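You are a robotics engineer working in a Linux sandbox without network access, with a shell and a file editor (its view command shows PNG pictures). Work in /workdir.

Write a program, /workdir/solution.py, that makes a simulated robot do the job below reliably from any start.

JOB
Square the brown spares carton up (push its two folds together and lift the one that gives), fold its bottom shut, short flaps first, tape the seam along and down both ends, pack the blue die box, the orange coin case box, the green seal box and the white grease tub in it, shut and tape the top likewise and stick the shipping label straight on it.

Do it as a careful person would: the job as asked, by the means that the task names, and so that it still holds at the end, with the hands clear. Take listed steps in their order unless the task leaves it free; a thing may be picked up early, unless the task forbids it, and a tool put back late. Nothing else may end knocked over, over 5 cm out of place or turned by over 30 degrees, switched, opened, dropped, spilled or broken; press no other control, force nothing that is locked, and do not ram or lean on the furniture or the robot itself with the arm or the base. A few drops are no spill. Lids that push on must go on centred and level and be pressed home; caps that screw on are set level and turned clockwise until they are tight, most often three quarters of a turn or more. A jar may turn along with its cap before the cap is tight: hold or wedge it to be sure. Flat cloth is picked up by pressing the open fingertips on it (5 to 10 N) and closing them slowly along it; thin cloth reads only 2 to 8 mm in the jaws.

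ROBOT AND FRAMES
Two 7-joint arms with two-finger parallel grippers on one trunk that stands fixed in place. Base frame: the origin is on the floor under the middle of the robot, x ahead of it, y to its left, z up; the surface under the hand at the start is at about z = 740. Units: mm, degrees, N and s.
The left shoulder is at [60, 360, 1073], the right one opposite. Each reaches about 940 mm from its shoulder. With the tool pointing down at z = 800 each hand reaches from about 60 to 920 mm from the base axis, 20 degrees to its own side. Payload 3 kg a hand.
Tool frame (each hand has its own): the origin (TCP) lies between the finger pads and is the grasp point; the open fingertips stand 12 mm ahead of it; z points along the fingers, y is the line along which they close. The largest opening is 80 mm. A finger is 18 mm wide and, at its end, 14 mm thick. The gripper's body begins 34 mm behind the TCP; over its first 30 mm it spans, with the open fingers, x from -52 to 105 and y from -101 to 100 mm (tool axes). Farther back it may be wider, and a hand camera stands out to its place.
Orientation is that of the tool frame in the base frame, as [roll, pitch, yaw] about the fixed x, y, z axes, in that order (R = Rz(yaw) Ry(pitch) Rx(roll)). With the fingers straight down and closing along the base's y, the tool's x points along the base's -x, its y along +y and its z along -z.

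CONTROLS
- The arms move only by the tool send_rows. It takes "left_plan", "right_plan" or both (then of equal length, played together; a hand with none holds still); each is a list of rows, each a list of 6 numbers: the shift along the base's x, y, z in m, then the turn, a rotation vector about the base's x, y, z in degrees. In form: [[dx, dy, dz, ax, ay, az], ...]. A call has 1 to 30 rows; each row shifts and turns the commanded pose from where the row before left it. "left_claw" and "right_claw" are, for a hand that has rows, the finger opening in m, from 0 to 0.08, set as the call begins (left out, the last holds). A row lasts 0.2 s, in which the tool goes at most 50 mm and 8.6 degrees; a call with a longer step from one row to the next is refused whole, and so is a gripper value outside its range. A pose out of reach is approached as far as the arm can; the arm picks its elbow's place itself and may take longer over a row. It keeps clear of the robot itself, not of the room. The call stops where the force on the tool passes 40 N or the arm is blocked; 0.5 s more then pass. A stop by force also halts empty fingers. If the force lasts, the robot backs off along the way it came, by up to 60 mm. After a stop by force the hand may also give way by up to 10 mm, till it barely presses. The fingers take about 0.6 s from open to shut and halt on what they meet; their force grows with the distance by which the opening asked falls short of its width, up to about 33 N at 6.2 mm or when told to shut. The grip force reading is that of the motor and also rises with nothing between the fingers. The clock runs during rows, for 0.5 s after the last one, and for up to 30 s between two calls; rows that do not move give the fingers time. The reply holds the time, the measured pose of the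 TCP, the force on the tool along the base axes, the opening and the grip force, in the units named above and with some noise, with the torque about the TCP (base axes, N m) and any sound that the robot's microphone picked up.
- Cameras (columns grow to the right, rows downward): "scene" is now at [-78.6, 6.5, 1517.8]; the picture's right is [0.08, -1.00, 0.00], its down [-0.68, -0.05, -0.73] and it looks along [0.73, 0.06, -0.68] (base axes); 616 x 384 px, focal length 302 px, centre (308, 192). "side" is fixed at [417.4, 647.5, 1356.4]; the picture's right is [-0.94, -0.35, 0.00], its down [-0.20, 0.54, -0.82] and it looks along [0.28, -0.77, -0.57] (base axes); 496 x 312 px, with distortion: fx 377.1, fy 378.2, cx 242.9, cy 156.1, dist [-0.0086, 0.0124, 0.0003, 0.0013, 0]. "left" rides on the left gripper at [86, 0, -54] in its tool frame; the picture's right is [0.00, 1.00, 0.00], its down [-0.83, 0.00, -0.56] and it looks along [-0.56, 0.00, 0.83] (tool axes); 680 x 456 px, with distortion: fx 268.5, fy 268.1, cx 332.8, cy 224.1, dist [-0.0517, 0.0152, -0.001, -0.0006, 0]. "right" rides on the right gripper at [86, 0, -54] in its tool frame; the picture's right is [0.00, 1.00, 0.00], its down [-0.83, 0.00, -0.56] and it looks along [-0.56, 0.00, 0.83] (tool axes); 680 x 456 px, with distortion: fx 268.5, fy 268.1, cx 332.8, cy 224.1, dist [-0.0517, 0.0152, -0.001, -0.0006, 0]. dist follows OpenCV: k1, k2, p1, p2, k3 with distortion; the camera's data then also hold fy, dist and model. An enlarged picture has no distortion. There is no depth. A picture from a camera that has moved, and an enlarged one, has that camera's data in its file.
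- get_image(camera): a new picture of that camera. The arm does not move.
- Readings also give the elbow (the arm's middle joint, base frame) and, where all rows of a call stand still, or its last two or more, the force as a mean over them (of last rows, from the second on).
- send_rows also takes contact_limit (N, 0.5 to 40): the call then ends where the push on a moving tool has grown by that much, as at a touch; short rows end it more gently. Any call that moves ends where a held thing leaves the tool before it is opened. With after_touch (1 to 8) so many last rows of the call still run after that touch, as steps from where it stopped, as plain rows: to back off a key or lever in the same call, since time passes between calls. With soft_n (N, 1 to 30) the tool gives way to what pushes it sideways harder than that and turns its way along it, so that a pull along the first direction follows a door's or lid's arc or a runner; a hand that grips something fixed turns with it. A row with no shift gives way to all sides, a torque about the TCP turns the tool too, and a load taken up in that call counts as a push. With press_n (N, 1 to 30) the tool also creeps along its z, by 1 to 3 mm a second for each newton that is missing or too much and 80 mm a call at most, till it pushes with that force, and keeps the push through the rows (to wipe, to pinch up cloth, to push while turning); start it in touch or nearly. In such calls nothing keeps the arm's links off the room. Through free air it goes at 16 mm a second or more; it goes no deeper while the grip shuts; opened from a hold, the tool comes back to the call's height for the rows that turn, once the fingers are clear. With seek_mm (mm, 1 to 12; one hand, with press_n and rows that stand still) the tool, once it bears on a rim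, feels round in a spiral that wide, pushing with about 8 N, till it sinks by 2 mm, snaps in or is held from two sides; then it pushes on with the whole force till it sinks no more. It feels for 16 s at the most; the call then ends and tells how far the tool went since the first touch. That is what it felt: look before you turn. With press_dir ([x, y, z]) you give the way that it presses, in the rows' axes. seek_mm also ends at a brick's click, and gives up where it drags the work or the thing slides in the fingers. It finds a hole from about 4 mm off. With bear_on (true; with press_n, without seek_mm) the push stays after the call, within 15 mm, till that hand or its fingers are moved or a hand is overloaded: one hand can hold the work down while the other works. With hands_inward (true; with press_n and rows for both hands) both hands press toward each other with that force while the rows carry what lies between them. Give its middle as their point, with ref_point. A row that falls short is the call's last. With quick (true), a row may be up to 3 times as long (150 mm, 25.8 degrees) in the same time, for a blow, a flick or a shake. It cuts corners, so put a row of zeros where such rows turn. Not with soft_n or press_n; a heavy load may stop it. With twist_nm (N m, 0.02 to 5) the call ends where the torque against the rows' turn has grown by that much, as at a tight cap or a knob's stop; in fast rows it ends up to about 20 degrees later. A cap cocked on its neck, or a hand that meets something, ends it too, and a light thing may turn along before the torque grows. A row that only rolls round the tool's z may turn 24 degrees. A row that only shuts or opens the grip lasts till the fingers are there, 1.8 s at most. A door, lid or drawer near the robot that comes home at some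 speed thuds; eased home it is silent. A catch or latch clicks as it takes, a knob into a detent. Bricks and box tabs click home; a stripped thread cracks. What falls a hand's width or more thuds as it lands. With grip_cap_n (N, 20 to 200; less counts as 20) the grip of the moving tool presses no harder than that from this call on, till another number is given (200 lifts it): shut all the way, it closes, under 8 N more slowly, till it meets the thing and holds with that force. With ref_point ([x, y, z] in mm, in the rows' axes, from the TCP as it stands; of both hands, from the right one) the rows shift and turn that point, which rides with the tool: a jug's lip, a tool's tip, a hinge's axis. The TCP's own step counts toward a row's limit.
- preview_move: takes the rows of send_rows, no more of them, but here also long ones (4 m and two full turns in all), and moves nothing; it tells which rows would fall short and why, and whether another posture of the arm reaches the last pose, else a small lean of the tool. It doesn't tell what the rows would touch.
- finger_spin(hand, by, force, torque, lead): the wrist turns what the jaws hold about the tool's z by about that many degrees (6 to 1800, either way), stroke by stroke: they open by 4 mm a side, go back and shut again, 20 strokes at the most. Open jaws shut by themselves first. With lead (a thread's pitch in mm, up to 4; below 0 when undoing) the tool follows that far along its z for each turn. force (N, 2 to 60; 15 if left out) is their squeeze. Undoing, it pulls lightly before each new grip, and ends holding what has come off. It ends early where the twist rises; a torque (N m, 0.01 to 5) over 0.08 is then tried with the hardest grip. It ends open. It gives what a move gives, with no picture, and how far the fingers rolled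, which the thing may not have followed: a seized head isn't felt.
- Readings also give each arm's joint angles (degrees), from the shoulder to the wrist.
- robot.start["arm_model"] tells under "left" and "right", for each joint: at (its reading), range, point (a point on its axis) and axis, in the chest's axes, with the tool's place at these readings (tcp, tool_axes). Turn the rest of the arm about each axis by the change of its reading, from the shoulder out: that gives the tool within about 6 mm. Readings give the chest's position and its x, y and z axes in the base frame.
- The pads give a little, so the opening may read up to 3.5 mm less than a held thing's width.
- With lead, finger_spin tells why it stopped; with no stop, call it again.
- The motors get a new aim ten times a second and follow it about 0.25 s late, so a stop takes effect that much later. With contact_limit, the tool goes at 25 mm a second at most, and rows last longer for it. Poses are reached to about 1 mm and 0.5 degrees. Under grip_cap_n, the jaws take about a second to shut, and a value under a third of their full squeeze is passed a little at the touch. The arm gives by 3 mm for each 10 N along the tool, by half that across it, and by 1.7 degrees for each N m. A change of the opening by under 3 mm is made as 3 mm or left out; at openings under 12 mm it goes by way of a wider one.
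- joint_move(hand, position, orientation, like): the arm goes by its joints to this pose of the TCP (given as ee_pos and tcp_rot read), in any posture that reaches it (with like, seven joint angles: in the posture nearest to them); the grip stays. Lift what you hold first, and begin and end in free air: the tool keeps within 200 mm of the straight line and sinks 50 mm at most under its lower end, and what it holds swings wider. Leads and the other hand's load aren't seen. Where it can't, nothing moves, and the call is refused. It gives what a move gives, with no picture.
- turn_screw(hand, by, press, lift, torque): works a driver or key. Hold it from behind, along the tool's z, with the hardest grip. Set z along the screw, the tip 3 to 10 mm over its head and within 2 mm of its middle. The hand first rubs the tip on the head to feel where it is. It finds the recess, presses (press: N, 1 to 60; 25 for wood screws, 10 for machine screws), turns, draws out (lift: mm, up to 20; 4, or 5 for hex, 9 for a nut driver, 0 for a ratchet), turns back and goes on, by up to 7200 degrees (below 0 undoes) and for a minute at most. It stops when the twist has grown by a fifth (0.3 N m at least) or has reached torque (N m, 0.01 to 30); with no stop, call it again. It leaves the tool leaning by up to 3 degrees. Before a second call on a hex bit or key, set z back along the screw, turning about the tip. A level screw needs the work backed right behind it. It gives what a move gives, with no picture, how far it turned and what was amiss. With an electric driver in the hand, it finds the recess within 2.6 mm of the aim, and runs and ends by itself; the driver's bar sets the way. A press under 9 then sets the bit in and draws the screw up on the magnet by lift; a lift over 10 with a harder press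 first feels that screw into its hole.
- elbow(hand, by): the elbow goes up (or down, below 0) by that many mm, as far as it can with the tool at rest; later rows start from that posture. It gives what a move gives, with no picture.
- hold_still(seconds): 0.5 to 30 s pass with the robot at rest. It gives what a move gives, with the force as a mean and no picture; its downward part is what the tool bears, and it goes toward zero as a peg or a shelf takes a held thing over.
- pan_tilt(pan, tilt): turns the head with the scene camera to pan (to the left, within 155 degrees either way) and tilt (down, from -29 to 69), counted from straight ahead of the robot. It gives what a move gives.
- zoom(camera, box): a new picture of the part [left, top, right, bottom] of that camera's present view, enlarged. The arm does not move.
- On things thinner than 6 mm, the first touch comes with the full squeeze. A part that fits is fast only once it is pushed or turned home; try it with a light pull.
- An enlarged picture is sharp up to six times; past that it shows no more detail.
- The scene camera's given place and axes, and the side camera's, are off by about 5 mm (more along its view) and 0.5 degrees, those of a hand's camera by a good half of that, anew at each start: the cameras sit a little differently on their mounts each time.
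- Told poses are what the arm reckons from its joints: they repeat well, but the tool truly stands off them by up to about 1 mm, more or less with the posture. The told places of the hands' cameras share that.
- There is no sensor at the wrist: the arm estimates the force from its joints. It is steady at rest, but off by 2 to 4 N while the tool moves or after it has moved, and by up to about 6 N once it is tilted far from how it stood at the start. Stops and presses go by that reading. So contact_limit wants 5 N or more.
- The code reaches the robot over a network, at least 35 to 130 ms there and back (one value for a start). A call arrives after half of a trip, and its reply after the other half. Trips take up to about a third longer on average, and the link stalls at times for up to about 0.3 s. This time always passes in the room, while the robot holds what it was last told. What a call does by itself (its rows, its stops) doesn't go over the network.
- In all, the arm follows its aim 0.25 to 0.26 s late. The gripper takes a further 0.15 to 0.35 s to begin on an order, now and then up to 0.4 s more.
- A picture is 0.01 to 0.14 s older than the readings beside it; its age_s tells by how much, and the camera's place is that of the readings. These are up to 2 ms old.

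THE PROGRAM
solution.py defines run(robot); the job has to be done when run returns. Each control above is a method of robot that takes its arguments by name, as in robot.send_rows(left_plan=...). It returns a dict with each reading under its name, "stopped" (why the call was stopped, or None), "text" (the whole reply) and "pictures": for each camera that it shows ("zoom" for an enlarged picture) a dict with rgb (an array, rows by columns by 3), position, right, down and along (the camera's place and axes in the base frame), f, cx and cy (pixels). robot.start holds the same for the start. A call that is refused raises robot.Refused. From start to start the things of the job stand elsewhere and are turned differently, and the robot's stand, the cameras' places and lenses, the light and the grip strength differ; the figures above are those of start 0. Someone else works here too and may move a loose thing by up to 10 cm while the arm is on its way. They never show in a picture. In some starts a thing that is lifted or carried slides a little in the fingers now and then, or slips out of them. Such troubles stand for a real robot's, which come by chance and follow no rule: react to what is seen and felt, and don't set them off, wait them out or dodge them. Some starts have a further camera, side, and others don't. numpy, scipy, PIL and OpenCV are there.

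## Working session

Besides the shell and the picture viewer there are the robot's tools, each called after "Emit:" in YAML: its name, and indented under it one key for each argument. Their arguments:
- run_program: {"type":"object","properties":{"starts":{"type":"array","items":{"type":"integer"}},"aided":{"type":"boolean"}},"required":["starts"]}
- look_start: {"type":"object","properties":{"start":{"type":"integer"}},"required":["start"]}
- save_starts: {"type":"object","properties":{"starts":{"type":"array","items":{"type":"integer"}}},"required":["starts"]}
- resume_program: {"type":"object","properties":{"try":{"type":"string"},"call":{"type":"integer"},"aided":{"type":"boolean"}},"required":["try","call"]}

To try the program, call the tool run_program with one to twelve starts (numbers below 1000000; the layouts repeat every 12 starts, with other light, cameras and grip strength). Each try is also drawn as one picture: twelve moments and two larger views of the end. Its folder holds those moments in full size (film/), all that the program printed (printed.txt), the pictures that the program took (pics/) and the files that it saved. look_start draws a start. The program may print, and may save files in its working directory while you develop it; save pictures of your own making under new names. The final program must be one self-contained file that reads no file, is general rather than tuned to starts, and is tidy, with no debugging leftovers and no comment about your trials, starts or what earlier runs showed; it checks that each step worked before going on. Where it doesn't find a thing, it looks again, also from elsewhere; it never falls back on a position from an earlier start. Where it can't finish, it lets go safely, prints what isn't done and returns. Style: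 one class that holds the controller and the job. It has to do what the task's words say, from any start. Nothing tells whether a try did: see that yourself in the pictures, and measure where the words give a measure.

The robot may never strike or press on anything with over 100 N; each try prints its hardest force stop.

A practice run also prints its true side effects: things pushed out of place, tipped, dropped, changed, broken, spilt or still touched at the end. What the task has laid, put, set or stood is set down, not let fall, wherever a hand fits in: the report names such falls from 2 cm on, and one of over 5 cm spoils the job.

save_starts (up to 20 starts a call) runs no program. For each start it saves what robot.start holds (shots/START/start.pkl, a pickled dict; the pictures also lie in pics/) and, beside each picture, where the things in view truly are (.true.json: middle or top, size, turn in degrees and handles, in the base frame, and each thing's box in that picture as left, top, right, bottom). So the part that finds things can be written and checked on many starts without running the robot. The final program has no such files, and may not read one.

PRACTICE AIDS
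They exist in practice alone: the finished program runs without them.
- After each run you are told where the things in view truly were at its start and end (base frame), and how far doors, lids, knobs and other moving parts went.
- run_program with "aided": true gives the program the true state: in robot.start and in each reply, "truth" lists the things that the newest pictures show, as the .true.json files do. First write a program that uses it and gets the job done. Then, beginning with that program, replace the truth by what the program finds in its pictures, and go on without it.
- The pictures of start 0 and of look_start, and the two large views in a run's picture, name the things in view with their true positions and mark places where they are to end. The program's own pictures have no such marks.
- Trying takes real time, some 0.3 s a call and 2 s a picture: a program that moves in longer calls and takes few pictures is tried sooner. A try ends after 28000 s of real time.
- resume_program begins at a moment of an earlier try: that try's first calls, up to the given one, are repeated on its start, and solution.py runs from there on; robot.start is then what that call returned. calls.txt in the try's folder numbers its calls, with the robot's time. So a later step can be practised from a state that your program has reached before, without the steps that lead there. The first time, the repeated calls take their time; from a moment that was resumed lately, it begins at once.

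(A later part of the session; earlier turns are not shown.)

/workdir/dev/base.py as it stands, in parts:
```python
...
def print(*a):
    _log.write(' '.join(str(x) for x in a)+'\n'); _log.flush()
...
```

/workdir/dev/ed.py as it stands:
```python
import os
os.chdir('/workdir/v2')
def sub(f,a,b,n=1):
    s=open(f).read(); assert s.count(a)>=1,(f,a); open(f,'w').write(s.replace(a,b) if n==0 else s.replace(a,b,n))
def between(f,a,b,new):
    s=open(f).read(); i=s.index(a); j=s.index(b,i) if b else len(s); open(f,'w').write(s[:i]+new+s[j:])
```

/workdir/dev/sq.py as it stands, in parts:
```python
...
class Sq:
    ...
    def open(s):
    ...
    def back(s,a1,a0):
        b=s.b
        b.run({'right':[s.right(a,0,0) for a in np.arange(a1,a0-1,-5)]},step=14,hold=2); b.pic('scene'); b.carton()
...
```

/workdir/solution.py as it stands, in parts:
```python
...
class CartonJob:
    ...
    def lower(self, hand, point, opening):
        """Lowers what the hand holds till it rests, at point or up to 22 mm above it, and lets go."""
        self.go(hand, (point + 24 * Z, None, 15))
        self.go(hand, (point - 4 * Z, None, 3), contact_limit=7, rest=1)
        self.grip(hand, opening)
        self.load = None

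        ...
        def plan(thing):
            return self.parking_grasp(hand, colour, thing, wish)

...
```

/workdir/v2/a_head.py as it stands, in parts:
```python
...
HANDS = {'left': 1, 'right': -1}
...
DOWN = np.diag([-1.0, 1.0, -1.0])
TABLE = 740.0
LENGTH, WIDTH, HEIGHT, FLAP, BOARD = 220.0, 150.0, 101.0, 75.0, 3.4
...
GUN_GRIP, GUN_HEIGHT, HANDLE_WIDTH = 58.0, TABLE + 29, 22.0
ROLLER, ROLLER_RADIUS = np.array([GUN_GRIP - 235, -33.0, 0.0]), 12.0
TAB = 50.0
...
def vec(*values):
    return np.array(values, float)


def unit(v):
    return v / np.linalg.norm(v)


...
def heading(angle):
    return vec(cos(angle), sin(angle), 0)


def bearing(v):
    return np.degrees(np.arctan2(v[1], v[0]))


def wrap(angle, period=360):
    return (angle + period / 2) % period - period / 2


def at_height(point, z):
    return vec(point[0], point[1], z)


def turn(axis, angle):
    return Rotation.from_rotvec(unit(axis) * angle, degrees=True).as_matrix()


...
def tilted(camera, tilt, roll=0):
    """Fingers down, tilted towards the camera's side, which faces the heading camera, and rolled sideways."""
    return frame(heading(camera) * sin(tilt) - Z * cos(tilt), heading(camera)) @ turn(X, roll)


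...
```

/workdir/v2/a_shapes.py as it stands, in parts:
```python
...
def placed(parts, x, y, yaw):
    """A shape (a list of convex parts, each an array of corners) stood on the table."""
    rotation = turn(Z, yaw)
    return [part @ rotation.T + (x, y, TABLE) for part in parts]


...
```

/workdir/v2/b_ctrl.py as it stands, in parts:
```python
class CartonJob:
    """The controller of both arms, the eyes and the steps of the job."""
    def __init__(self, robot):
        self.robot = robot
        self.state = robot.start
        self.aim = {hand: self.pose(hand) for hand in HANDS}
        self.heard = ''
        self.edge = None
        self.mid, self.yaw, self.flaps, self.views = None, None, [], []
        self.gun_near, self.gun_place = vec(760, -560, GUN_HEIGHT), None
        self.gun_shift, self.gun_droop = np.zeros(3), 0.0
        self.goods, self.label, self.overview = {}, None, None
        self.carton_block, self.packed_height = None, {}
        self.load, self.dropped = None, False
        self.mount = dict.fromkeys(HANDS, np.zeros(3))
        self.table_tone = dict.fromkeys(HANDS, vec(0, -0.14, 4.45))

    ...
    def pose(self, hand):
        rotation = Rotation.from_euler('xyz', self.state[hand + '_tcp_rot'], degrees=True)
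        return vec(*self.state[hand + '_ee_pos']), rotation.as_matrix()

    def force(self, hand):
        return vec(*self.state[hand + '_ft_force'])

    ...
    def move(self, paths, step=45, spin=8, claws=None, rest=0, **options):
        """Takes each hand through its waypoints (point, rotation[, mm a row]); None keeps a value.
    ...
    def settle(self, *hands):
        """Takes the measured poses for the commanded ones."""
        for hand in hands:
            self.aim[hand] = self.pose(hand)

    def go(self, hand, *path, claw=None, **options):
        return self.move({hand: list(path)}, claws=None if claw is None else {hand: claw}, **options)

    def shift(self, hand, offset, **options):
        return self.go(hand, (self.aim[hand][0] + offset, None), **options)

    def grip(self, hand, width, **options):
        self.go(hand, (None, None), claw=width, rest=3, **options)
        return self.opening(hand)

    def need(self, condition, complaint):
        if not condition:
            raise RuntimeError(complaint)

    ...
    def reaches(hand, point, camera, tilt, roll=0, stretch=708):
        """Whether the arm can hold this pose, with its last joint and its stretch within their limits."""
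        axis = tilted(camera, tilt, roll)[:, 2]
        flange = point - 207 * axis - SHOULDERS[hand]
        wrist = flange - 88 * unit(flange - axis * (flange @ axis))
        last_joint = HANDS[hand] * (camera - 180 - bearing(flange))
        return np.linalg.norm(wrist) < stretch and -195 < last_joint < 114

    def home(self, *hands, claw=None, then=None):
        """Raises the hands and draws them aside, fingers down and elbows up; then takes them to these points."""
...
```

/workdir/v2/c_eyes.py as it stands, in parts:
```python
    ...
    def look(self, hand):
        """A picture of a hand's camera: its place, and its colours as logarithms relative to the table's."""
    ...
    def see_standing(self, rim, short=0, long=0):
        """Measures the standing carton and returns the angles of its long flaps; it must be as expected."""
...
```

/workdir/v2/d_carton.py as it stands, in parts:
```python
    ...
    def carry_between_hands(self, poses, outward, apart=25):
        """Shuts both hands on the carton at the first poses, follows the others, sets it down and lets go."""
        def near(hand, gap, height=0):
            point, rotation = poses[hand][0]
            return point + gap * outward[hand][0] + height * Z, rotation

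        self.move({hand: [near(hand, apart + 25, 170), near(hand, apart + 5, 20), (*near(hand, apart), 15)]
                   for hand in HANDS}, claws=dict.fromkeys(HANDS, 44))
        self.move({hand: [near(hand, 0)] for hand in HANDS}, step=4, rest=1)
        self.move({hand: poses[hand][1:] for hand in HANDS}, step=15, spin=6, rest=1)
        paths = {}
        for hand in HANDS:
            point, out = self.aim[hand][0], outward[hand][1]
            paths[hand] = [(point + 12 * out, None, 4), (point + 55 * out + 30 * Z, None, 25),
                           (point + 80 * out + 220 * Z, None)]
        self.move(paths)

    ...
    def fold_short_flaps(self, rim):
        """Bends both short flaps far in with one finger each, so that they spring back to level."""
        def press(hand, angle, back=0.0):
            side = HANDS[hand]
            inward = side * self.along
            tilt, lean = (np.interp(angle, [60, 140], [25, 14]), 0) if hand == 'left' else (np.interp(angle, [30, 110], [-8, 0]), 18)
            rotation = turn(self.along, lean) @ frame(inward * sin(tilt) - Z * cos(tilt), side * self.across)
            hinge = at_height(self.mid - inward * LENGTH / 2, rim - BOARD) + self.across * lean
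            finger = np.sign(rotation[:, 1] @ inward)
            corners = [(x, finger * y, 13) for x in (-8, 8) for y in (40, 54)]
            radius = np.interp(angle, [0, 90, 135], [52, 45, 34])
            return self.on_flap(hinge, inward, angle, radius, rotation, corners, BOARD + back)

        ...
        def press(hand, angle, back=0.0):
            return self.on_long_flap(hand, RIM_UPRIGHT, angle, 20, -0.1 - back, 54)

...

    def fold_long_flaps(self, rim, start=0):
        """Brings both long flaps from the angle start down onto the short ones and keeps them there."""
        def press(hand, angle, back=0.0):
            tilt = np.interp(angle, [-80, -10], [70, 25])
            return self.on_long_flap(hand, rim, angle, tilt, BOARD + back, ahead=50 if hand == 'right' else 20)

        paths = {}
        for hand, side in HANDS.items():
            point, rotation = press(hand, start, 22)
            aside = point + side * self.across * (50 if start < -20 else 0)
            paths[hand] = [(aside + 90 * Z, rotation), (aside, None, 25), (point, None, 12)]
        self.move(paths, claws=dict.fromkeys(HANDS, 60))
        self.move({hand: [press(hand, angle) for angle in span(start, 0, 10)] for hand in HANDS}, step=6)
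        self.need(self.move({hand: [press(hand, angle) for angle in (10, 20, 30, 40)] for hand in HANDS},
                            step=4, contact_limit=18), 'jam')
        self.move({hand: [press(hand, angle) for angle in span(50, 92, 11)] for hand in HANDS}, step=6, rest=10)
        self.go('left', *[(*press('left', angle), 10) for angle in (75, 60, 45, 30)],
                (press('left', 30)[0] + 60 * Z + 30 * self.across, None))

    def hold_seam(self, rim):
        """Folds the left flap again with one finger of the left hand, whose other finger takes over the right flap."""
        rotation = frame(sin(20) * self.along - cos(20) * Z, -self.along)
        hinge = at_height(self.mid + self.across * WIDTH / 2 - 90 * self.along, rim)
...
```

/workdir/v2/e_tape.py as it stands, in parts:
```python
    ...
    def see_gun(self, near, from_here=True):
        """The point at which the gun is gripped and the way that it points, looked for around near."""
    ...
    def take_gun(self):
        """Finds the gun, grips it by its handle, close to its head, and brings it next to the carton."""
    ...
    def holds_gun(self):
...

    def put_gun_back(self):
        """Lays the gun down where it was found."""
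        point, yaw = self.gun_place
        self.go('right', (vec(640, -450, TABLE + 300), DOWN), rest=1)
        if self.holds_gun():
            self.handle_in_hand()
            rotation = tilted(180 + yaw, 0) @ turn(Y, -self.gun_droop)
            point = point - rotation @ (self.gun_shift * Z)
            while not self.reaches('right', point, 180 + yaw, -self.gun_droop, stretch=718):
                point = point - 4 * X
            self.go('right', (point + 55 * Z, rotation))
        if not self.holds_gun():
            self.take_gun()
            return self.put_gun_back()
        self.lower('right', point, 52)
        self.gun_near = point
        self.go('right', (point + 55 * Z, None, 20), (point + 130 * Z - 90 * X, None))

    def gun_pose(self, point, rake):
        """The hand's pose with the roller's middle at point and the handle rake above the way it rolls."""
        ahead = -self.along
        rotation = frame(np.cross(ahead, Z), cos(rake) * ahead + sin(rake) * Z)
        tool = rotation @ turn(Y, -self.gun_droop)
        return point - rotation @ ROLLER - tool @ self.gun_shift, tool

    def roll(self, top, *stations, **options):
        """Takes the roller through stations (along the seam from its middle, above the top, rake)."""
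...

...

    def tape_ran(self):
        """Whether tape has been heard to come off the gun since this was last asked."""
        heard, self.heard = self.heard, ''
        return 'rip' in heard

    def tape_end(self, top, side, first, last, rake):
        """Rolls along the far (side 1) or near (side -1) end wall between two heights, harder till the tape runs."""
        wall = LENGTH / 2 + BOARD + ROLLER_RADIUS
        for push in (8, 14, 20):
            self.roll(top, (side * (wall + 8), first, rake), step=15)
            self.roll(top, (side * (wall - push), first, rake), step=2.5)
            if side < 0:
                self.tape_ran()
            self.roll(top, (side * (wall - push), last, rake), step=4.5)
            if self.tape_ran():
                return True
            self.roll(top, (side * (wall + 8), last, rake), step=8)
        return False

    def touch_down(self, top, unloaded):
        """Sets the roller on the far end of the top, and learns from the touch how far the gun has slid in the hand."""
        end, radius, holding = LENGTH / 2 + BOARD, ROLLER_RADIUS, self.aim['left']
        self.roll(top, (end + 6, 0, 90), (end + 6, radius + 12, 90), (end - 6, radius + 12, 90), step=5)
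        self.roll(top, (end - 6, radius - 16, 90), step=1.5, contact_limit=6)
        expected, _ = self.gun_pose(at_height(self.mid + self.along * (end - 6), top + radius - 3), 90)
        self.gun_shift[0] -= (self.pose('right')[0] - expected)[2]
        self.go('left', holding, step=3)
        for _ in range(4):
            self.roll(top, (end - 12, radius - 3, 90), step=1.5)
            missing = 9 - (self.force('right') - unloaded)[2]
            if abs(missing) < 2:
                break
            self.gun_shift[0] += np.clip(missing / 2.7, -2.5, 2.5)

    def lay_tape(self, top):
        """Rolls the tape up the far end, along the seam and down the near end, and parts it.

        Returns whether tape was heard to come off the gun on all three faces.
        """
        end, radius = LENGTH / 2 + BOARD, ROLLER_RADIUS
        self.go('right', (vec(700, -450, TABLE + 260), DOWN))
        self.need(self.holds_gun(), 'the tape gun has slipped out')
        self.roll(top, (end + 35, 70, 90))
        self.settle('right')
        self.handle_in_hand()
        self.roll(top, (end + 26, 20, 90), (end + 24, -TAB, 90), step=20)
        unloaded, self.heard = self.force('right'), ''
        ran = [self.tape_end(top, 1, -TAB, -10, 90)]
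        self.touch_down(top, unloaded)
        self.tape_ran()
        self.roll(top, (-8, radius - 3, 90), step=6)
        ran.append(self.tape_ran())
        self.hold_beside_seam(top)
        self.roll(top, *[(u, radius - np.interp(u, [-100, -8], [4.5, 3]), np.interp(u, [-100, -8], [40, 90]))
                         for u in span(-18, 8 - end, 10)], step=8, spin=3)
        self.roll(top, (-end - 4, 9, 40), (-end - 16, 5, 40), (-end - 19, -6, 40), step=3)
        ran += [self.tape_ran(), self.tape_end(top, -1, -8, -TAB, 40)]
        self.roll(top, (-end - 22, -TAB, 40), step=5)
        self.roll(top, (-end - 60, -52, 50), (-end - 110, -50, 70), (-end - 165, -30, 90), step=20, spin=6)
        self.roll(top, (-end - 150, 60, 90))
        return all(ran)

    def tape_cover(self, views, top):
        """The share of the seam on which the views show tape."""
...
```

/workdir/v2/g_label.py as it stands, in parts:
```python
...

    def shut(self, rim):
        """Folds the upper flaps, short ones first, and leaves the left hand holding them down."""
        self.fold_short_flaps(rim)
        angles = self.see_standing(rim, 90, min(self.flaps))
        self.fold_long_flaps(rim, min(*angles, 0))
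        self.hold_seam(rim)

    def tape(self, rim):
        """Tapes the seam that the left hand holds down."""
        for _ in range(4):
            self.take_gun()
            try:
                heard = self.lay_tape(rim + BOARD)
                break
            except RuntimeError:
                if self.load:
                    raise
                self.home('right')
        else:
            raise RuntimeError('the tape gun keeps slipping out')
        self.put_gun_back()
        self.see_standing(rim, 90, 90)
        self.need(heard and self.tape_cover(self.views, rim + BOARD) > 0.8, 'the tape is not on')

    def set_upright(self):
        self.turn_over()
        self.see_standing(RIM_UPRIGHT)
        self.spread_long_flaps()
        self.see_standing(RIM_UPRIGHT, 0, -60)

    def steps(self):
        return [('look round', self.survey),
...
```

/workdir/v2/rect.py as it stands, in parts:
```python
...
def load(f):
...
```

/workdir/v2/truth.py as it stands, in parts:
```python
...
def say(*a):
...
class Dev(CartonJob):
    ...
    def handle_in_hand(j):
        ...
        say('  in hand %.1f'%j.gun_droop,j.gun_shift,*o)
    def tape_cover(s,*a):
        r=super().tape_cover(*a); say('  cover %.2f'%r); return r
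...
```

```bash
cd /workdir/v2; python3 - <<'E'
exec(open('/workdir/dev/ed.py').read())
between('d_carton.py','    def fold_long_flaps','        def press(hand, angle, back=0.0):\n            tilt = np.interp(angle, [-80','''    def fold_long_flaps(self, rim):
        """Brings both long flaps down onto the short ones and leaves the left hand holding them; False if they jam."""
''')
sub('d_carton.py',"""        paths = {}
        for hand, side in HANDS.items():
            point, rotation = press(hand, start, 22)""","""        paths, start = {}, min(*self.flaps, 0)
        for hand, side in HANDS.items():
            point, rotation = press(hand, start, 22)""")
sub('d_carton.py',"""        self.need(self.move({hand: [press(hand, angle) for angle in (10, 20, 30, 40)] for hand in HANDS},
                            step=4, contact_limit=18), 'jam')
""","""        if not self.move({hand: [press(hand, angle) for angle in (10, 20, 30, 40)] for hand in HANDS}, step=4, contact_limit=18):
            self.move({hand: [press(hand, 0, 12)] for hand in HANDS}, step=6)
            return False
""")
sub('d_carton.py',"""self.across, None))

    def hold_seam""","""self.across, None))
        self.hold_seam(rim)
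        return True

    def hold_seam""")
sub('e_tape.py','''        Returns whether tape was heard to come off the gun on all three faces.
''','''        Notes in taped the stretches on which tape was heard to come off the gun.
''')
sub('e_tape.py',"ran = [self.tape_end(top, 1, -TAB, -10, 90)]","self.tape_end('far end', top, 1, -TAB, -10, 90)")
sub('e_tape.py',"""        self.tape_ran()
        self.roll(top, (-8, radius - 3, 90), step=6)
        ran.append(self.tape_ran())""","""        self.heard = ''
        self.roll(top, (-8, radius - 3, 90), step=6)
        self.listen('far half')""")
sub('e_tape.py',"""        self.roll(top, (-end - 4, 9, 40), (-end - 16, 5, 40), (-end - 19, -6, 40), step=3)
        ran += [self.tape_ran(), self.tape_end(top, -1, -8, -TAB, 40)]""","""        self.listen('near half')
        self.roll(top, (-end - 4, 9, 40), (-end - 16, 5, 40), (-end - 19, -6, 40), step=3)
        self.tape_end('near end', top, -1, -8, -TAB, 40)""")
sub('e_tape.py',"        return all(ran)\n","")
between('e_tape.py','    def tape_ran','    def touch_down','''    def listen(self, stretch):
        """Notes the stretch as taped if tape has just been heard to run; returns whether it is taped."""
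        if 'rip' in self.heard:
            self.taped.add(stretch)
        self.heard = ''
        return stretch in self.taped

    def tape_end(self, stretch, top, side, first, last, rake):
        """Rolls along the far (side 1) or near (side -1) end wall between two heights, harder till the tape runs."""
        wall = LENGTH / 2 + BOARD + ROLLER_RADIUS
        for push in (8, 14, 20):
            self.roll(top, (side * (wall + 8), first, rake), (side * (wall - push), first, rake), step=3)
            self.heard = ''
            self.roll(top, (side * (wall - push), last, rake), step=4.5)
            if self.listen(stretch):
                return
            self.roll(top, (side * (wall + 8), last, rake), step=8)

''')
sub('e_tape.py',"unloaded, self.heard = self.force('right'), ''","unloaded = self.force('right')")
sub('b_ctrl.py',"self.heard = ''\n","self.heard, self.taped = '', set()\n")
between('g_label.py','    def shut(self','    def set_upright','''    def shut(self, rim):
        """Folds the upper flaps, short ones first, and leaves the left hand holding them down."""
        for _ in range(3):
            before = self.mid
            self.fold_short_flaps(rim)
            self.see_standing(rim, 90, min(self.flaps))
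            if np.linalg.norm(self.mid - before) < 20 and self.fold_long_flaps(rim):
                return
            self.see_standing(rim, 90, 0)
        raise RuntimeError('the flaps do not fold')

    def tape(self, rim):
        """Tapes the seam that the left hand holds down, till the tape has been heard to run and is seen."""
        self.taped = set()
        for attempt in range(4):
            if attempt:
                self.see_standing(rim, 90, 60)
                self.need(self.fold_long_flaps(rim), 'the long flaps jam')
            self.take_gun()
            try:
                self.lay_tape(rim + BOARD)
            except RuntimeError:
                self.draw_back('right')
            if self.holds_gun():
                self.put_gun_back()
            self.see_standing(rim, 90, 90)
            if len(self.taped) == 4 and self.tape_cover(self.views, rim + BOARD) > 0.8:
                return
        raise RuntimeError('the tape does not go on')

''')
sub('b_ctrl.py','''    def need(self''','''    def draw_back(self, hand):
        """Takes a hand that has met something away from the carton and up."""
        outward = unit(at_height(self.pose(hand)[0] - self.mid, 0))
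        self.shift(hand, 15 * (outward + Z), step=5)
        self.shift(hand, 100 * Z, step=20)

    def need(self''')
s=open('g_label.py').read()
s+='''
    def let_go(self):
        """Sets down what a hand still holds."""
        hand, thing = self.load or (None, None)
        if thing == 'gun':
            self.put_gun_back()
        elif thing:
            self.go(hand, (at_height(self.aim[hand][0], TABLE + 16), None, 5), contact_limit=7)
            self.grip(hand, 80)

    def work(self):
        steps = self.steps()
        try:
            while steps:
                steps[0][1]()
                steps.pop(0)
        except (RuntimeError, self.robot.Refused) as error:
            print(f'Stopped because {error}. Not done: ' + '; '.join(name for name, _ in steps))
        try:
            self.let_go()
            self.home(*HANDS)
        except (RuntimeError, self.robot.Refused) as error:
            print(f'The hands are not clear because {error}.')
'''
open('g_label.py','w').write(s)
E
cat > ../dev/dry.py <<'E'
exec(open('/workdir/dev/off.py').read())
class Dry(Mock):
    class Refused(Exception): pass
    def __init__(s,k):
        super().__init__(k); s.st=dict(s.start,text='heard: rip',stopped=None); s.t=0; s.n=0
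    def send_rows(s,**k):
        s.n+=1
        for h in HANDS:
            p=vec(*s.st[h+'_ee_pos']); R=Rotation.from_euler('xyz',s.st[h+'_tcp_rot'],degrees=True)
            rows=k.get(h+'_plan',[]); assert len(rows)<=30
            for r in rows:
                assert np.isfinite(r).all() and np.linalg.norm(r[:3])<.0501 and np.linalg.norm(r[3:])<8.6,r
                p=p+vec(*r[:3])*1000; R=Rotation.from_rotvec(r[3:],degrees=True)*R
            s.st[h+'_ee_pos']=p; s.st[h+'_tcp_rot']=R.as_euler('xyz',degrees=True)
            if h+'_claw' in k: s.st[h+'_grip_width']=k[h+'_claw']*1000 or s.w
        return dict(s.st)
    def joint_move(s,**k): return dict(s.st)
    def get_image(s,camera): return dict(s.st)
r=Dry(0); j=CartonJob(r); vars(j).update(pickle.load(open('/workdir/runs/054_start10/cp5.pkl','rb'))); j.taped=set(); j.overview=j.look('left')
for h in HANDS: j.settle(h)
osc=j.see_carton
def sc(views,shape,extras=(),steps=()):
    placed(shape(*extras),0,0,0); return list(extras)
j.see_carton=sc; j.see_gun=lambda *a:(vec(725,-620,GUN_HEIGHT),17); j.handle_in_hand=lambda:None; tc=j.tape_cover; j.tape_cover=lambda *a:tc(*a)*0+1
def sg(c,*a,**k): return j.goods[c]
j.see_goods=sg; ic=j.in_carton; j.in_carton=lambda *a:ic(*a) or (0,0); j.label_in=lambda v:j.label; lo=j.label_on_carton; j.label_on_carton=lambda *a:lo(*a) or (j.mid+110*Z,0)
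ch=j.camera_heading; j.camera_heading=lambda h:180+wrap(bearing(j.aim[h][1][:,0])-180)
op=j.pick
def pk(h,c,plan):
    r.w=plan(j.goods[c]).width; return op(h,c,plan)
j.pick=pk
for name,step in j.steps()[4:]:
    r.w=22; step(); print(name,r.n)
j.let_go()
E
cd ..; python3 dev/dry.py
```

```text
fold the bottom shut 14
tape the bottom 51
turn the carton upright 64
pack the goods 131
fold the top shut 145
tape the top 182
stick the label on 202<string>:335: UserWarning: Gimbal lock detected. Setting third angle to zero since it is not possible to uniquely determine all angles.
```

```bash
cd /workdir/v2; python3 - <<'E'
exec(open('/workdir/dev/ed.py').read())
between('g_label.py','    def tape(self','    def set_upright','''    def pass_gun(self, top):
        """Takes the gun, rolls it over the seam and lays it back."""
        for _ in range(4):
            self.take_gun()
            try:
                self.lay_tape(top)
            except RuntimeError:
                self.draw_back('right')
            if self.holds_gun():
                return self.put_gun_back()
        raise RuntimeError('the tape gun keeps slipping out')

    def tape(self, rim):
        """Tapes the seam that the left hand holds down, till the tape has been heard to run and is seen."""
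        self.taped = set()
        for attempt in range(3):
            if attempt:
                self.see_standing(rim, 90, 60)
                self.need(self.fold_long_flaps(rim), 'the long flaps jam')
            self.pass_gun(rim + BOARD)
            self.see_standing(rim, 90, 90)
            if len(self.taped) == 4 and self.tape_cover(self.views, rim + BOARD) > 0.8:
                return
        raise RuntimeError('the tape does not go on')

''')
between('e_tape.py','    def put_gun_back','    def gun_pose','''    def lay_gun(self, point, yaw):
        """Lays the gun down with its handle at point, unless it slips out on the way."""
        self.go('right', (vec(640, -450, TABLE + 300), DOWN), rest=1)
        if self.holds_gun():
            self.handle_in_hand()
            rotation = tilted(180 + yaw, 0) @ turn(Y, -self.gun_droop)
            point = point - rotation @ (self.gun_shift * Z)
            while not self.reaches('right', point, 180 + yaw, -self.gun_droop, stretch=718):
                point = point - 4 * X
            self.go('right', (point + 55 * Z, rotation))
        if self.holds_gun():
            self.lower('right', point, 52)
            self.gun_near = point
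            self.go('right', (point + 55 * Z, None, 20))

    def put_gun_back(self):
        """Lays the gun down where it was found, and looks whether it lies there."""
        for _ in range(4):
            self.lay_gun(*self.gun_place)
            point, yaw = self.see_gun(self.gun_near, False)
            middle, wanted = (p - 80 * heading(-180 + a) for p, a in ((point, yaw), self.gun_place))
            if np.linalg.norm(middle - wanted) < 35 and abs(wrap(yaw - self.gun_place[1])) < 18:
                return
            self.take_gun()
        raise RuntimeError('the tape gun is not back in its place')

''')
sub('e_tape.py',"(p - 80 * heading(-180 + a) for","(p + 20 * heading(a) for")
sub('truth.py',"    def tape_cover(s,*a):","""    def listen(s,k):
        n=s.heard.count('rip'); r=super().listen(k); say('  listen',k,n,r); return r
    def tape_cover(s,*a):""")
E
cd ..; python3 dev/dry.py 2>&1 | tail -3; v2/go
```

```text
fold the top shut 145
tape the top 182
stick the label on 202
```

Emit:
run_program:
  starts: [0,1,2,3,4,5,6,7,8,9,10,11]
  aided: true

```text
start 0: the program ran to its end; ended at 883 s after 397 calls; force stops 0; side effects: none; picture: runs/055_start0/film.png
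truly, at the start (base frame, mm): brown spares carton middle [731.0, -161.0, 742.0], turned -105.0 degrees; blue die box middle [618.0, 131.0, 760.0], turned -73.0 degrees; brown spares carton inside top [688.0, -149.0, 818.0], turned -105.0 degrees; orange coin case box middle [624.0, 32.0, 757.0], turned -41.0 degrees; green seal box middle [724.0, 100.0, 752.0], turned -23.0 degrees; white grease tub middle [645.0, 223.0, 759.0], turned 169.0 degrees; shipping label middle [839.0, 260.0, 815.0], turned -95.0 degrees; brown spares carton back bottom flap middle [607.0, -283.0, 751.0], turned to 0.0 degrees (shut 90.0, open 0.0); brown spares carton back wall middle [693.0, -306.0, 751.0], turned to 178.0 degrees (shut 90.0, open 0.0); brown spares carton right bottom flap middle [602.0, -318.0, 744.0], turned to -0.0 degrees (shut 90.0, open 0.0); brown spares carton front bottom flap middle [645.0, -138.0, 742.0], turned to 0.0 degrees (shut 90.0, open 0.0); brown spares carton left bottom flap middle [658.0, -105.0, 748.0], turned to 0.0 degrees (shut 90.0, open 0.0); brown spares carton left wall middle [740.0, -127.0, 748.0], turned to 2.0 degrees (shut 90.0, open 0.0); brown spares carton back top flap middle [779.0, -328.0, 751.0], turned to 0.0 degrees (shut 90.0, open 0.0); brown spares carton front top flap middle [817.0, -183.0, 742.0], turned to 0.0 degrees (shut 90.0, open 0.0); brown spares carton left top flap middle [822.0, -148.0, 748.0], turned to 0.0 degrees (shut 90.0, open 0.0)
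truly, at the end (base frame, mm): brown spares carton middle [636.0, -185.0, 792.0], turned 167.0 degrees; blue die box middle [642.0, -155.0, 765.0], turned -13.0 degrees; brown spares carton inside top [652.0, -110.0, 748.0], turned 167.0 degrees; orange coin case box middle [656.0, -89.0, 761.0], turned -103.0 degrees; green seal box middle [658.0, -84.0, 791.0], turned -104.0 degrees; white grease tub middle [644.0, -154.0, 804.0], turned 170.0 degrees; shipping label middle [656.0, -77.0, 845.0], turned -102.0 degrees; brown spares carton front top flap middle [644.0, -148.0, 843.0], turned to 90.2 degrees (shut 90.0, open 0.0); brown spares carton back top flap middle [655.0, -71.0, 843.0], turned to 90.1 degrees (shut 90.0, open 0.0); brown spares carton right top flap middle [578.0, -92.0, 839.0], turned to 89.9 degrees (shut 90.0, open 0.0); brown spares carton back wall middle [663.0, -34.0, 792.0], turned to 92.5 degrees (shut 90.0, open 0.0)
truly, parts that move: brown spares carton back bottom flap turns from 90 (shut) to 0 (open) degrees: 0 at the start, 0 to 90.3 on the way, 90 at the end; brown spares carton back wall turns from 90 (shut) to 0 (open) degrees: 178 at the start, 45.7 to 178 on the way, 92.5 at the end; brown spares carton right bottom flap turns from 90 (shut) to 0 (open) degrees: -0 at the start, -0 to 159.5 on the way, 89.7 at the end; brown spares carton front bottom flap turns from 90 (shut) to 0 (open) degrees: 0 at the start, 0 to 90.3 on the way, 90 at the end; brown spares carton left bottom flap turns from 90 (shut) to 0 (open) degrees: 0 at the start, 0 to 147.9 on the way, 89.7 at the end; brown spares carton left wall turns from 90 (shut) to 0 (open) degrees: 2 at the start, 2 to 134.3 on the way, 87.5 at the end; brown spares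 carton back top flap turns from 90 (shut) to 0 (open) degrees: 0 at the start, -128.4 to 90.3 on the way, 90.1 at the end; brown spares carton front top flap turns from 90 (shut) to 0 (open) degrees: 0 at the start, -129.9 to 90.3 on the way, 90.2 at the end

start 1: the program ran to its end; ended at 1043 s after 460 calls; force stops 0; side effects: none; picture: runs/055_start1/film.png
truly, at the start (base frame, mm): brown spares carton middle [779.0, -288.0, 742.0], turned -108.0 degrees; blue die box middle [766.0, -56.0, 760.0], turned -111.0 degrees; brown spares carton inside top [737.0, -274.0, 818.0], turned -108.0 degrees; orange coin case box middle [800.0, 133.0, 757.0], turned 7.0 degrees; green seal box middle [689.0, 45.0, 752.0], turned 58.0 degrees; white grease tub middle [849.0, -109.0, 759.0], turned 0.0 degrees; shipping label middle [891.0, 54.0, 815.0], turned -94.0 degrees; brown spares carton back bottom flap middle [648.0, -402.0, 751.0], turned to 0.0 degrees (shut 90.0, open 0.0); brown spares carton right bottom flap middle [641.0, -437.0, 744.0], turned to -0.0 degrees (shut 90.0, open 0.0); brown spares carton front bottom flap middle [695.0, -260.0, 742.0], turned to 0.0 degrees (shut 90.0, open 0.0); brown spares carton left bottom flap middle [710.0, -228.0, 748.0], turned to 0.0 degrees (shut 90.0, open 0.0); label feeder middle [917.0, 52.0, 777.0], turned -94.0 degrees; brown spares carton back wall middle [732.0, -430.0, 751.0], turned to 178.0 degrees (shut 90.0, open 0.0); brown spares carton right wall middle [721.0, -464.0, 744.0], turned to 2.0 degrees (shut 90.0, open 0.0)
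truly, at the end (base frame, mm): brown spares carton middle [684.0, -181.0, 792.0], turned 168.0 degrees; blue die box middle [690.0, -149.0, 763.0], turned -11.0 degrees; brown spares carton inside top [700.0, -106.0, 748.0], turned 168.0 degrees; orange coin case box middle [702.0, -84.0, 761.0], turned 77.0 degrees; green seal box middle [703.0, -80.0, 791.0], turned 78.0 degrees; white grease tub middle [689.0, -148.0, 802.0], turned -101.0 degrees; shipping label middle [891.0, 54.0, 815.0], turned -94.0 degrees; brown spares carton front top flap middle [692.0, -144.0, 844.0], turned to 89.2 degrees (shut 90.0, open 0.0); brown spares carton back top flap middle [702.0, -67.0, 844.0], turned to 89.3 degrees (shut 90.0, open 0.0); brown spares carton back wall middle [710.0, -30.0, 792.0], turned to 92.5 degrees (shut 90.0, open 0.0); brown spares carton right top flap middle [625.0, -88.0, 839.0], turned to 89.7 degrees (shut 90.0, open 0.0); brown spares carton left top flap middle [768.0, -122.0, 839.0], turned to 90.9 degrees (shut 90.0, open 0.0); brown spares carton right wall middle [587.0, -82.0, 792.0], turned to 87.5 degrees (shut 90.0, open 0.0); brown spares carton front bottom flap middle [692.0, -144.0, 742.0], turned to 90.0 degrees (shut 90.0, open 0.0); brown spares carton back bottom flap middle [702.0, -67.0, 742.0], turned to 90.0 degrees (shut 90.0, open 0.0); brown spares carton left wall middle [806.0, -129.0, 792.0], turned to 87.5 degrees (shut 90.0, open 0.0)
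truly, parts that move: brown spares carton back bottom flap turns from 90 (shut) to 0 (open) degrees: 0 at the start, -0.2 to 90.3 on the way, 90 at the end; brown spares carton right bottom flap turns from 90 (shut) to 0 (open) degrees: -0 at the start, -0 to 158.7 on the way, 89.7 at the end; brown spares carton front bottom flap turns from 90 (shut) to 0 (open) degrees: 0 at the start, -0.1 to 90.3 on the way, 90 at the end; brown spares carton left bottom flap turns from 90 (shut) to 0 (open) degrees: 0 at the start, 0 to 151.8 on the way, 89.7 at the end; brown spares carton back wall turns from 90 (shut) to 0 (open) degrees: 178 at the start, 45.7 to 178 on the way, 92.5 at the end; brown spares carton right wall turns from 90 (shut) to 0 (open) degrees: 2 at the start, 2 to 134.3 on the way, 87.5 at the end; brown spares carton back top flap turns from 90 (shut) to 0 (open) degrees: 0 at the start, -128.2 to 89.5 on the way, 89.3 at the end; brown spares carton right top flap turns from 90 (shut) to 0 (open) degrees: -0 at the start, -0 to 152.3 on the way, 89.7 at the end

start 2: the program ran to its end; ended at 938 s after 429 calls; force stops 0; side effects: none; picture: runs/055_start2/film.png
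truly, at the start (base frame, mm): brown spares carton middle [744.0, -262.0, 742.0], turned -77.0 degrees; blue die box middle [649.0, 120.0, 760.0], turned 111.0 degrees; brown spares carton inside top [701.0, -272.0, 818.0], turned -77.0 degrees; orange coin case box middle [741.0, 237.0, 757.0], turned 103.0 degrees; green seal box middle [744.0, -63.0, 752.0], turned -52.0 degrees; white grease tub middle [729.0, 45.0, 759.0], turned -98.0 degrees; shipping label middle [870.0, 94.0, 815.0], turned -67.0 degrees; brown spares carton left bottom flap middle [654.0, -247.0, 748.0], turned to 0.0 degrees (shut 90.0, open 0.0); brown spares carton front bottom flap middle [658.0, -282.0, 742.0], turned to 0.0 degrees (shut 90.0, open 0.0); brown spares carton back bottom flap middle [691.0, -428.0, 751.0], turned to 0.0 degrees (shut 90.0, open 0.0); brown spares carton left wall middle [737.0, -228.0, 748.0], turned to 2.0 degrees (shut 90.0, open 0.0); label feeder middle [894.0, 105.0, 777.0], turned -67.0 degrees; brown spares carton back wall middle [778.0, -408.0, 751.0], turned to 178.0 degrees (shut 90.0, open 0.0); brown spares carton left top flap middle [820.0, -209.0, 748.0], turned to 0.0 degrees (shut 90.0, open 0.0); brown spares carton front top flap middle [831.0, -243.0, 742.0], turned to 0.0 degrees (shut 90.0, open 0.0)
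truly, at the end (base frame, mm): brown spares carton middle [622.0, -291.0, 792.0], turned 170.0 degrees; blue die box middle [627.0, -257.0, 765.0], turned 170.0 degrees; brown spares carton inside top [635.0, -215.0, 748.0], turned 170.0 degrees; orange coin case box middle [635.0, -193.0, 761.0], turned 80.0 degrees; green seal box middle [636.0, -188.0, 791.0], turned 79.0 degrees; white grease tub middle [627.0, -258.0, 804.0], turned -94.0 degrees; shipping label middle [634.0, -179.0, 845.0], turned -98.0 degrees; brown spares carton front top flap middle [628.0, -253.0, 843.0], turned to 90.1 degrees (shut 90.0, open 0.0); brown spares carton left top flap middle [704.0, -229.0, 839.0], turned to 90.1 degrees (shut 90.0, open 0.0); brown spares carton right top flap middle [559.0, -201.0, 839.0], turned to 89.8 degrees (shut 90.0, open 0.0); brown spares carton back top flap middle [635.0, -176.0, 843.0], turned to 90.0 degrees (shut 90.0, open 0.0); brown spares carton front bottom flap middle [628.0, -253.0, 742.0], turned to 89.9 degrees (shut 90.0, open 0.0); brown spares carton left wall middle [742.0, -233.0, 792.0], turned to 87.5 degrees (shut 90.0, open 0.0); brown spares carton right wall middle [521.0, -196.0, 792.0], turned to 87.5 degrees (shut 90.0, open 0.0); brown spares carton left bottom flap middle [704.0, -228.0, 745.0], turned to 89.7 degrees (shut 90.0, open 0.0); brown spares carton back wall middle [641.0, -138.0, 792.0], turned to 92.5 degrees (shut 90.0, open 0.0)
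truly, parts that move: brown spares carton left bottom flap turns from 90 (shut) to 0 (open) degrees: 0 at the start, 0 to 148.3 on the way, 89.7 at the end; brown spares carton front bottom flap turns from 90 (shut) to 0 (open) degrees: 0 at the start, 0 to 90.2 on the way, 89.9 at the end; brown spares carton back bottom flap turns from 90 (shut) to 0 (open) degrees: 0 at the start, 0 to 90.2 on the way, 90 at the end; brown spares carton left wall turns from 90 (shut) to 0 (open) degrees: 2 at the start, 2 to 133.7 on the way, 87.5 at the end; brown spares carton back wall turns from 90 (shut) to 0 (open) degrees: 178 at the start, 46.3 to 178 on the way, 92.5 at the end; brown spares carton left top flap turns from 90 (shut) to 0 (open) degrees: 0 at the start, 0 to 154.3 on the way, 90.1 at the end; brown spares carton front top flap turns from 90 (shut) to 0 (open) degrees: 0 at the start, -130.5 to 90.3 on the way, 90.1 at the end; brown spares carton back top flap turns from 90 (shut) to 0 (open) degrees: 0 at the start, -127.5 to 90.3 on the way, 90 at the end

start 3: the program ran to its end; ended at 638 s after 286 calls; force stops 0; side effects: none; picture: runs/055_start3/film.png
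truly, at the start (base frame, mm): brown spares carton middle [774.0, -256.0, 742.0], turned -112.0 degrees; blue die box middle [672.0, 71.0, 760.0], turned 82.0 degrees; brown spares carton inside top [732.0, -240.0, 818.0], turned -112.0 degrees; orange coin case box middle [763.0, 204.0, 757.0], turned -12.0 degrees; green seal box middle [591.0, 237.0, 752.0], turned 98.0 degrees; white grease tub middle [649.0, -78.0, 759.0], turned 80.0 degrees; shipping label middle [856.0, -19.0, 815.0], turned -70.0 degrees; brown spares carton back bottom flap middle [636.0, -363.0, 751.0], turned to 0.0 degrees (shut 90.0, open 0.0); label feeder middle [880.0, -10.0, 777.0], turned -70.0 degrees; brown spares carton front bottom flap middle [691.0, -223.0, 742.0], turned to 0.0 degrees (shut 90.0, open 0.0); brown spares carton right bottom flap middle [627.0, -397.0, 744.0], turned to -0.0 degrees (shut 90.0, open 0.0); brown spares carton left bottom flap middle [708.0, -192.0, 748.0], turned to 0.0 degrees (shut 90.0, open 0.0); brown spares carton back wall middle [719.0, -395.0, 751.0], turned to 178.0 degrees (shut 90.0, open 0.0)
truly, at the end (base frame, mm): brown spares carton middle [667.0, -189.0, 866.0], turned -5.0 degrees; blue die box middle [610.0, 398.0, 760.0], turned -14.0 degrees; brown spares carton inside top [674.0, -112.0, 911.0], turned -5.0 degrees; orange coin case box middle [635.0, 319.0, 757.0], turned 76.0 degrees; green seal box middle [635.0, 559.0, 752.0], turned 76.0 degrees; white grease tub middle [636.0, 481.0, 759.0], turned -25.0 degrees; shipping label middle [856.0, -19.0, 815.0], turned -70.0 degrees; brown spares carton back bottom flap middle [684.0, -74.0, 917.0], turned to 90.0 degrees (shut 90.0, open 0.0); brown spares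 carton front bottom flap middle [670.0, -151.0, 917.0], turned to 90.0 degrees (shut 90.0, open 0.0); brown spares carton back wall middle [688.0, -36.0, 866.0], turned to 92.6 degrees (shut 90.0, open 0.0); brown spares carton left bottom flap middle [604.0, -107.0, 913.0], turned to 89.7 degrees (shut 90.0, open 0.0); brown spares carton right bottom flap middle [751.0, -118.0, 911.0], turned to 93.0 degrees (shut 90.0, open 0.0); brown spares carton left wall middle [566.0, -102.0, 866.0], turned to 87.4 degrees (shut 90.0, open 0.0); brown spares carton back top flap middle [688.0, -37.0, 778.0], turned to 0.3 degrees (shut 90.0, open 0.0); brown spares carton front top flap middle [667.0, -188.0, 778.0], turned to 1.5 degrees (shut 90.0, open 0.0); brown spares carton right wall middle [789.0, -123.0, 866.0], turned to 87.4 degrees (shut 90.0, open 0.0)
truly, parts that move: brown spares carton back bottom flap turns from 90 (shut) to 0 (open) degrees: 0 at the start, 0 to 90.3 on the way, 90 at the end; brown spares carton front bottom flap turns from 90 (shut) to 0 (open) degrees: 0 at the start, 0 to 90.3 on the way, 90 at the end; brown spares carton right bottom flap turns from 90 (shut) to 0 (open) degrees: -0 at the start, -0 to 158.9 on the way, 93 at the end; brown spares carton left bottom flap turns from 90 (shut) to 0 (open) degrees: 0 at the start, 0 to 149.8 on the way, 89.7 at the end; brown spares carton back wall turns from 90 (shut) to 0 (open) degrees: 178 at the start, 45.8 to 178 on the way, 92.6 at the end; brown spares carton right wall turns from 90 (shut) to 0 (open) degrees: 2 at the start, 2 to 134.2 on the way, 87.4 at the end; brown spares carton back top flap turns from 90 (shut) to 0 (open) degrees: 0 at the start, -0.9 to 1.1 on the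 way, 0.3 at the end; brown spares carton right top flap turns from 90 (shut) to 0 (open) degrees: -0 at the start, -0 to -0 on the way, -0 at the end

start 4: the program ran to its end; ended at 751 s after 326 calls; force stops 0; side effects: none; picture: runs/055_start4/film.png
truly, at the start (base frame, mm): brown spares carton middle [740.0, -195.0, 742.0], turned -90.0 degrees; blue die box middle [602.0, -34.0, 760.0], turned -86.0 degrees; brown spares carton inside top [695.0, -195.0, 818.0], turned -90.0 degrees; orange coin case box middle [739.0, 206.0, 757.0], turned -27.0 degrees; green seal box middle [602.0, 131.0, 752.0], turned 76.0 degrees; white grease tub middle [848.0, -49.0, 759.0], turned -10.0 degrees; shipping label middle [845.0, 90.0, 815.0], turned -90.0 degrees; brown spares carton back bottom flap middle [651.0, -345.0, 751.0], turned to 0.0 degrees (shut 90.0, open 0.0); brown spares carton right bottom flap middle [655.0, -380.0, 744.0], turned to -0.0 degrees (shut 90.0, open 0.0); brown spares carton front bottom flap middle [651.0, -195.0, 742.0], turned to 0.0 degrees (shut 90.0, open 0.0); brown spares carton left bottom flap middle [655.0, -160.0, 748.0], turned to 0.0 degrees (shut 90.0, open 0.0); brown spares carton back wall middle [740.0, -345.0, 751.0], turned to 178.0 degrees (shut 90.0, open 0.0); brown spares carton right wall middle [740.0, -380.0, 744.0], turned to 2.0 degrees (shut 90.0, open 0.0); brown spares carton left wall middle [740.0, -160.0, 748.0], turned to 2.0 degrees (shut 90.0, open 0.0); label feeder middle [871.0, 90.0, 777.0], turned -90.0 degrees; brown spares carton back top flap middle [829.0, -345.0, 751.0], turned to 0.0 degrees (shut 90.0, open 0.0)
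truly, at the end (base frame, mm): brown spares carton middle [645.0, -187.0, 866.0], turned -12.0 degrees; blue die box middle [615.0, 400.0, 760.0], turned -14.0 degrees; brown spares carton inside top [662.0, -112.0, 911.0], turned -12.0 degrees; orange coin case box middle [633.0, 318.0, 757.0], turned -104.0 degrees; green seal box middle [634.0, 562.0, 752.0], turned 76.0 degrees; white grease tub middle [634.0, 469.0, 759.0], turned -115.0 degrees; shipping label middle [845.0, 90.0, 815.0], turned -90.0 degrees; brown spares carton front bottom flap middle [653.0, -150.0, 917.0], turned to 89.9 degrees (shut 90.0, open 0.0); brown spares carton back bottom flap middle [676.0, -76.0, 917.0], turned to 89.7 degrees (shut 90.0, open 0.0); brown spares carton back wall middle [684.0, -38.0, 866.0], turned to 92.6 degrees (shut 90.0, open 0.0); brown spares carton left bottom flap middle [592.0, -99.0, 913.0], turned to 89.7 degrees (shut 90.0, open 0.0); brown spares carton left wall middle [555.0, -89.0, 866.0], turned to 87.4 degrees (shut 90.0, open 0.0); brown spares carton right wall middle [774.0, -136.0, 866.0], turned to 87.4 degrees (shut 90.0, open 0.0); brown spares carton front top flap middle [646.0, -186.0, 778.0], turned to 1.3 degrees (shut 90.0, open 0.0); brown spares carton back top flap middle [684.0, -38.0, 778.0], turned to 0.3 degrees (shut 90.0, open 0.0); brown spares carton left top flap middle [555.0, -89.0, 782.0], turned to 0.0 degrees (shut 90.0, open 0.0)
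truly, parts that move: brown spares carton back bottom flap turns from 90 (shut) to 0 (open) degrees: 0 at the start, 0 to 90.3 on the way, 89.7 at the end; brown spares carton right bottom flap turns from 90 (shut) to 0 (open) degrees: -0 at the start, -0 to 154.9 on the way, 90.5 at the end; brown spares carton front bottom flap turns from 90 (shut) to 0 (open) degrees: 0 at the start, -0.2 to 90.3 on the way, 89.9 at the end; brown spares carton left bottom flap turns from 90 (shut) to 0 (open) degrees: 0 at the start, 0 to 148.4 on the way, 89.7 at the end; brown spares carton back wall turns from 90 (shut) to 0 (open) degrees: 178 at the start, 46.8 to 178 on the way, 92.6 at the end; brown spares carton right wall turns from 90 (shut) to 0 (open) degrees: 2 at the start, 2 to 133.2 on the way, 87.4 at the end; brown spares carton left wall turns from 90 (shut) to 0 (open) degrees: 2 at the start, 2 to 133.2 on the way, 87.4 at the end; brown spares carton back top flap turns from 90 (shut) to 0 (open) degrees: 0 at the start, -0.7 to 0.9 on the way, 0.3 at the end

start 5: the program ran to its end; ended at 995 s after 441 calls; force stops 0; side effects: none; picture: runs/055_start5/film.png
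truly, at the start (base frame, mm): blue die box middle [637.0, -22.0, 760.0], turned 30.0 degrees; brown spares carton inside top [643.0, -273.0, 818.0], turned -91.0 degrees; orange coin case box middle [785.0, 179.0, 757.0], turned -136.0 degrees; green seal box middle [742.0, 63.0, 752.0], turned 88.0 degrees; white grease tub middle [761.0, -83.0, 759.0], turned -122.0 degrees; shipping label middle [873.0, -28.0, 815.0], turned -108.0 degrees; brown spares carton front bottom flap middle [599.0, -272.0, 742.0], turned to 0.0 degrees (shut 90.0, open 0.0); brown spares carton left bottom flap middle [603.0, -237.0, 748.0], turned to 0.0 degrees (shut 90.0, open 0.0); brown spares carton back bottom flap middle [597.0, -422.0, 751.0], turned to 0.0 degrees (shut 90.0, open 0.0); brown spares carton left wall middle [688.0, -238.0, 748.0], turned to 2.0 degrees (shut 90.0, open 0.0); brown spares carton back wall middle [686.0, -423.0, 751.0], turned to 178.0 degrees (shut 90.0, open 0.0); brown spares carton right wall middle [685.0, -458.0, 744.0], turned to 2.0 degrees (shut 90.0, open 0.0); brown spares carton left top flap middle [773.0, -239.0, 748.0], turned to 0.0 degrees (shut 90.0, open 0.0); brown spares carton front top flap middle [776.0, -274.0, 742.0], turned to 0.0 degrees (shut 90.0, open 0.0); brown spares carton back top flap middle [775.0, -424.0, 751.0], turned to 0.0 degrees (shut 90.0, open 0.0)
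truly, at the end (base frame, mm): brown spares carton middle [633.0, -186.0, 792.0], turned 167.0 degrees; blue die box middle [640.0, -155.0, 763.0], turned -13.0 degrees; brown spares carton inside top [651.0, -111.0, 748.0], turned 167.0 degrees; orange coin case box middle [654.0, -89.0, 761.0], turned -104.0 degrees; green seal box middle [656.0, -85.0, 791.0], turned 77.0 degrees; white grease tub middle [640.0, -154.0, 802.0], turned 44.0 degrees; shipping label middle [873.0, -28.0, 815.0], turned -108.0 degrees; brown spares carton front top flap middle [642.0, -149.0, 843.0], turned to 90.1 degrees (shut 90.0, open 0.0); brown spares carton back top flap middle [654.0, -72.0, 843.0], turned to 90.0 degrees (shut 90.0, open 0.0); brown spares carton back wall middle [663.0, -35.0, 792.0], turned to 92.1 degrees (shut 90.0, open 0.0); brown spares carton right top flap middle [577.0, -93.0, 839.0], turned to 89.8 degrees (shut 90.0, open 0.0); brown spares carton left top flap middle [720.0, -129.0, 839.0], turned to 90.9 degrees (shut 90.0, open 0.0); brown spares carton right wall middle [539.0, -85.0, 792.0], turned to 87.9 degrees (shut 90.0, open 0.0); brown spares carton front bottom flap middle [642.0, -149.0, 742.0], turned to 90.0 degrees (shut 90.0, open 0.0); brown spares carton back bottom flap middle [654.0, -72.0, 742.0], turned to 90.0 degrees (shut 90.0, open 0.0); brown spares carton left wall middle [757.0, -136.0, 792.0], turned to 87.9 degrees (shut 90.0, open 0.0)
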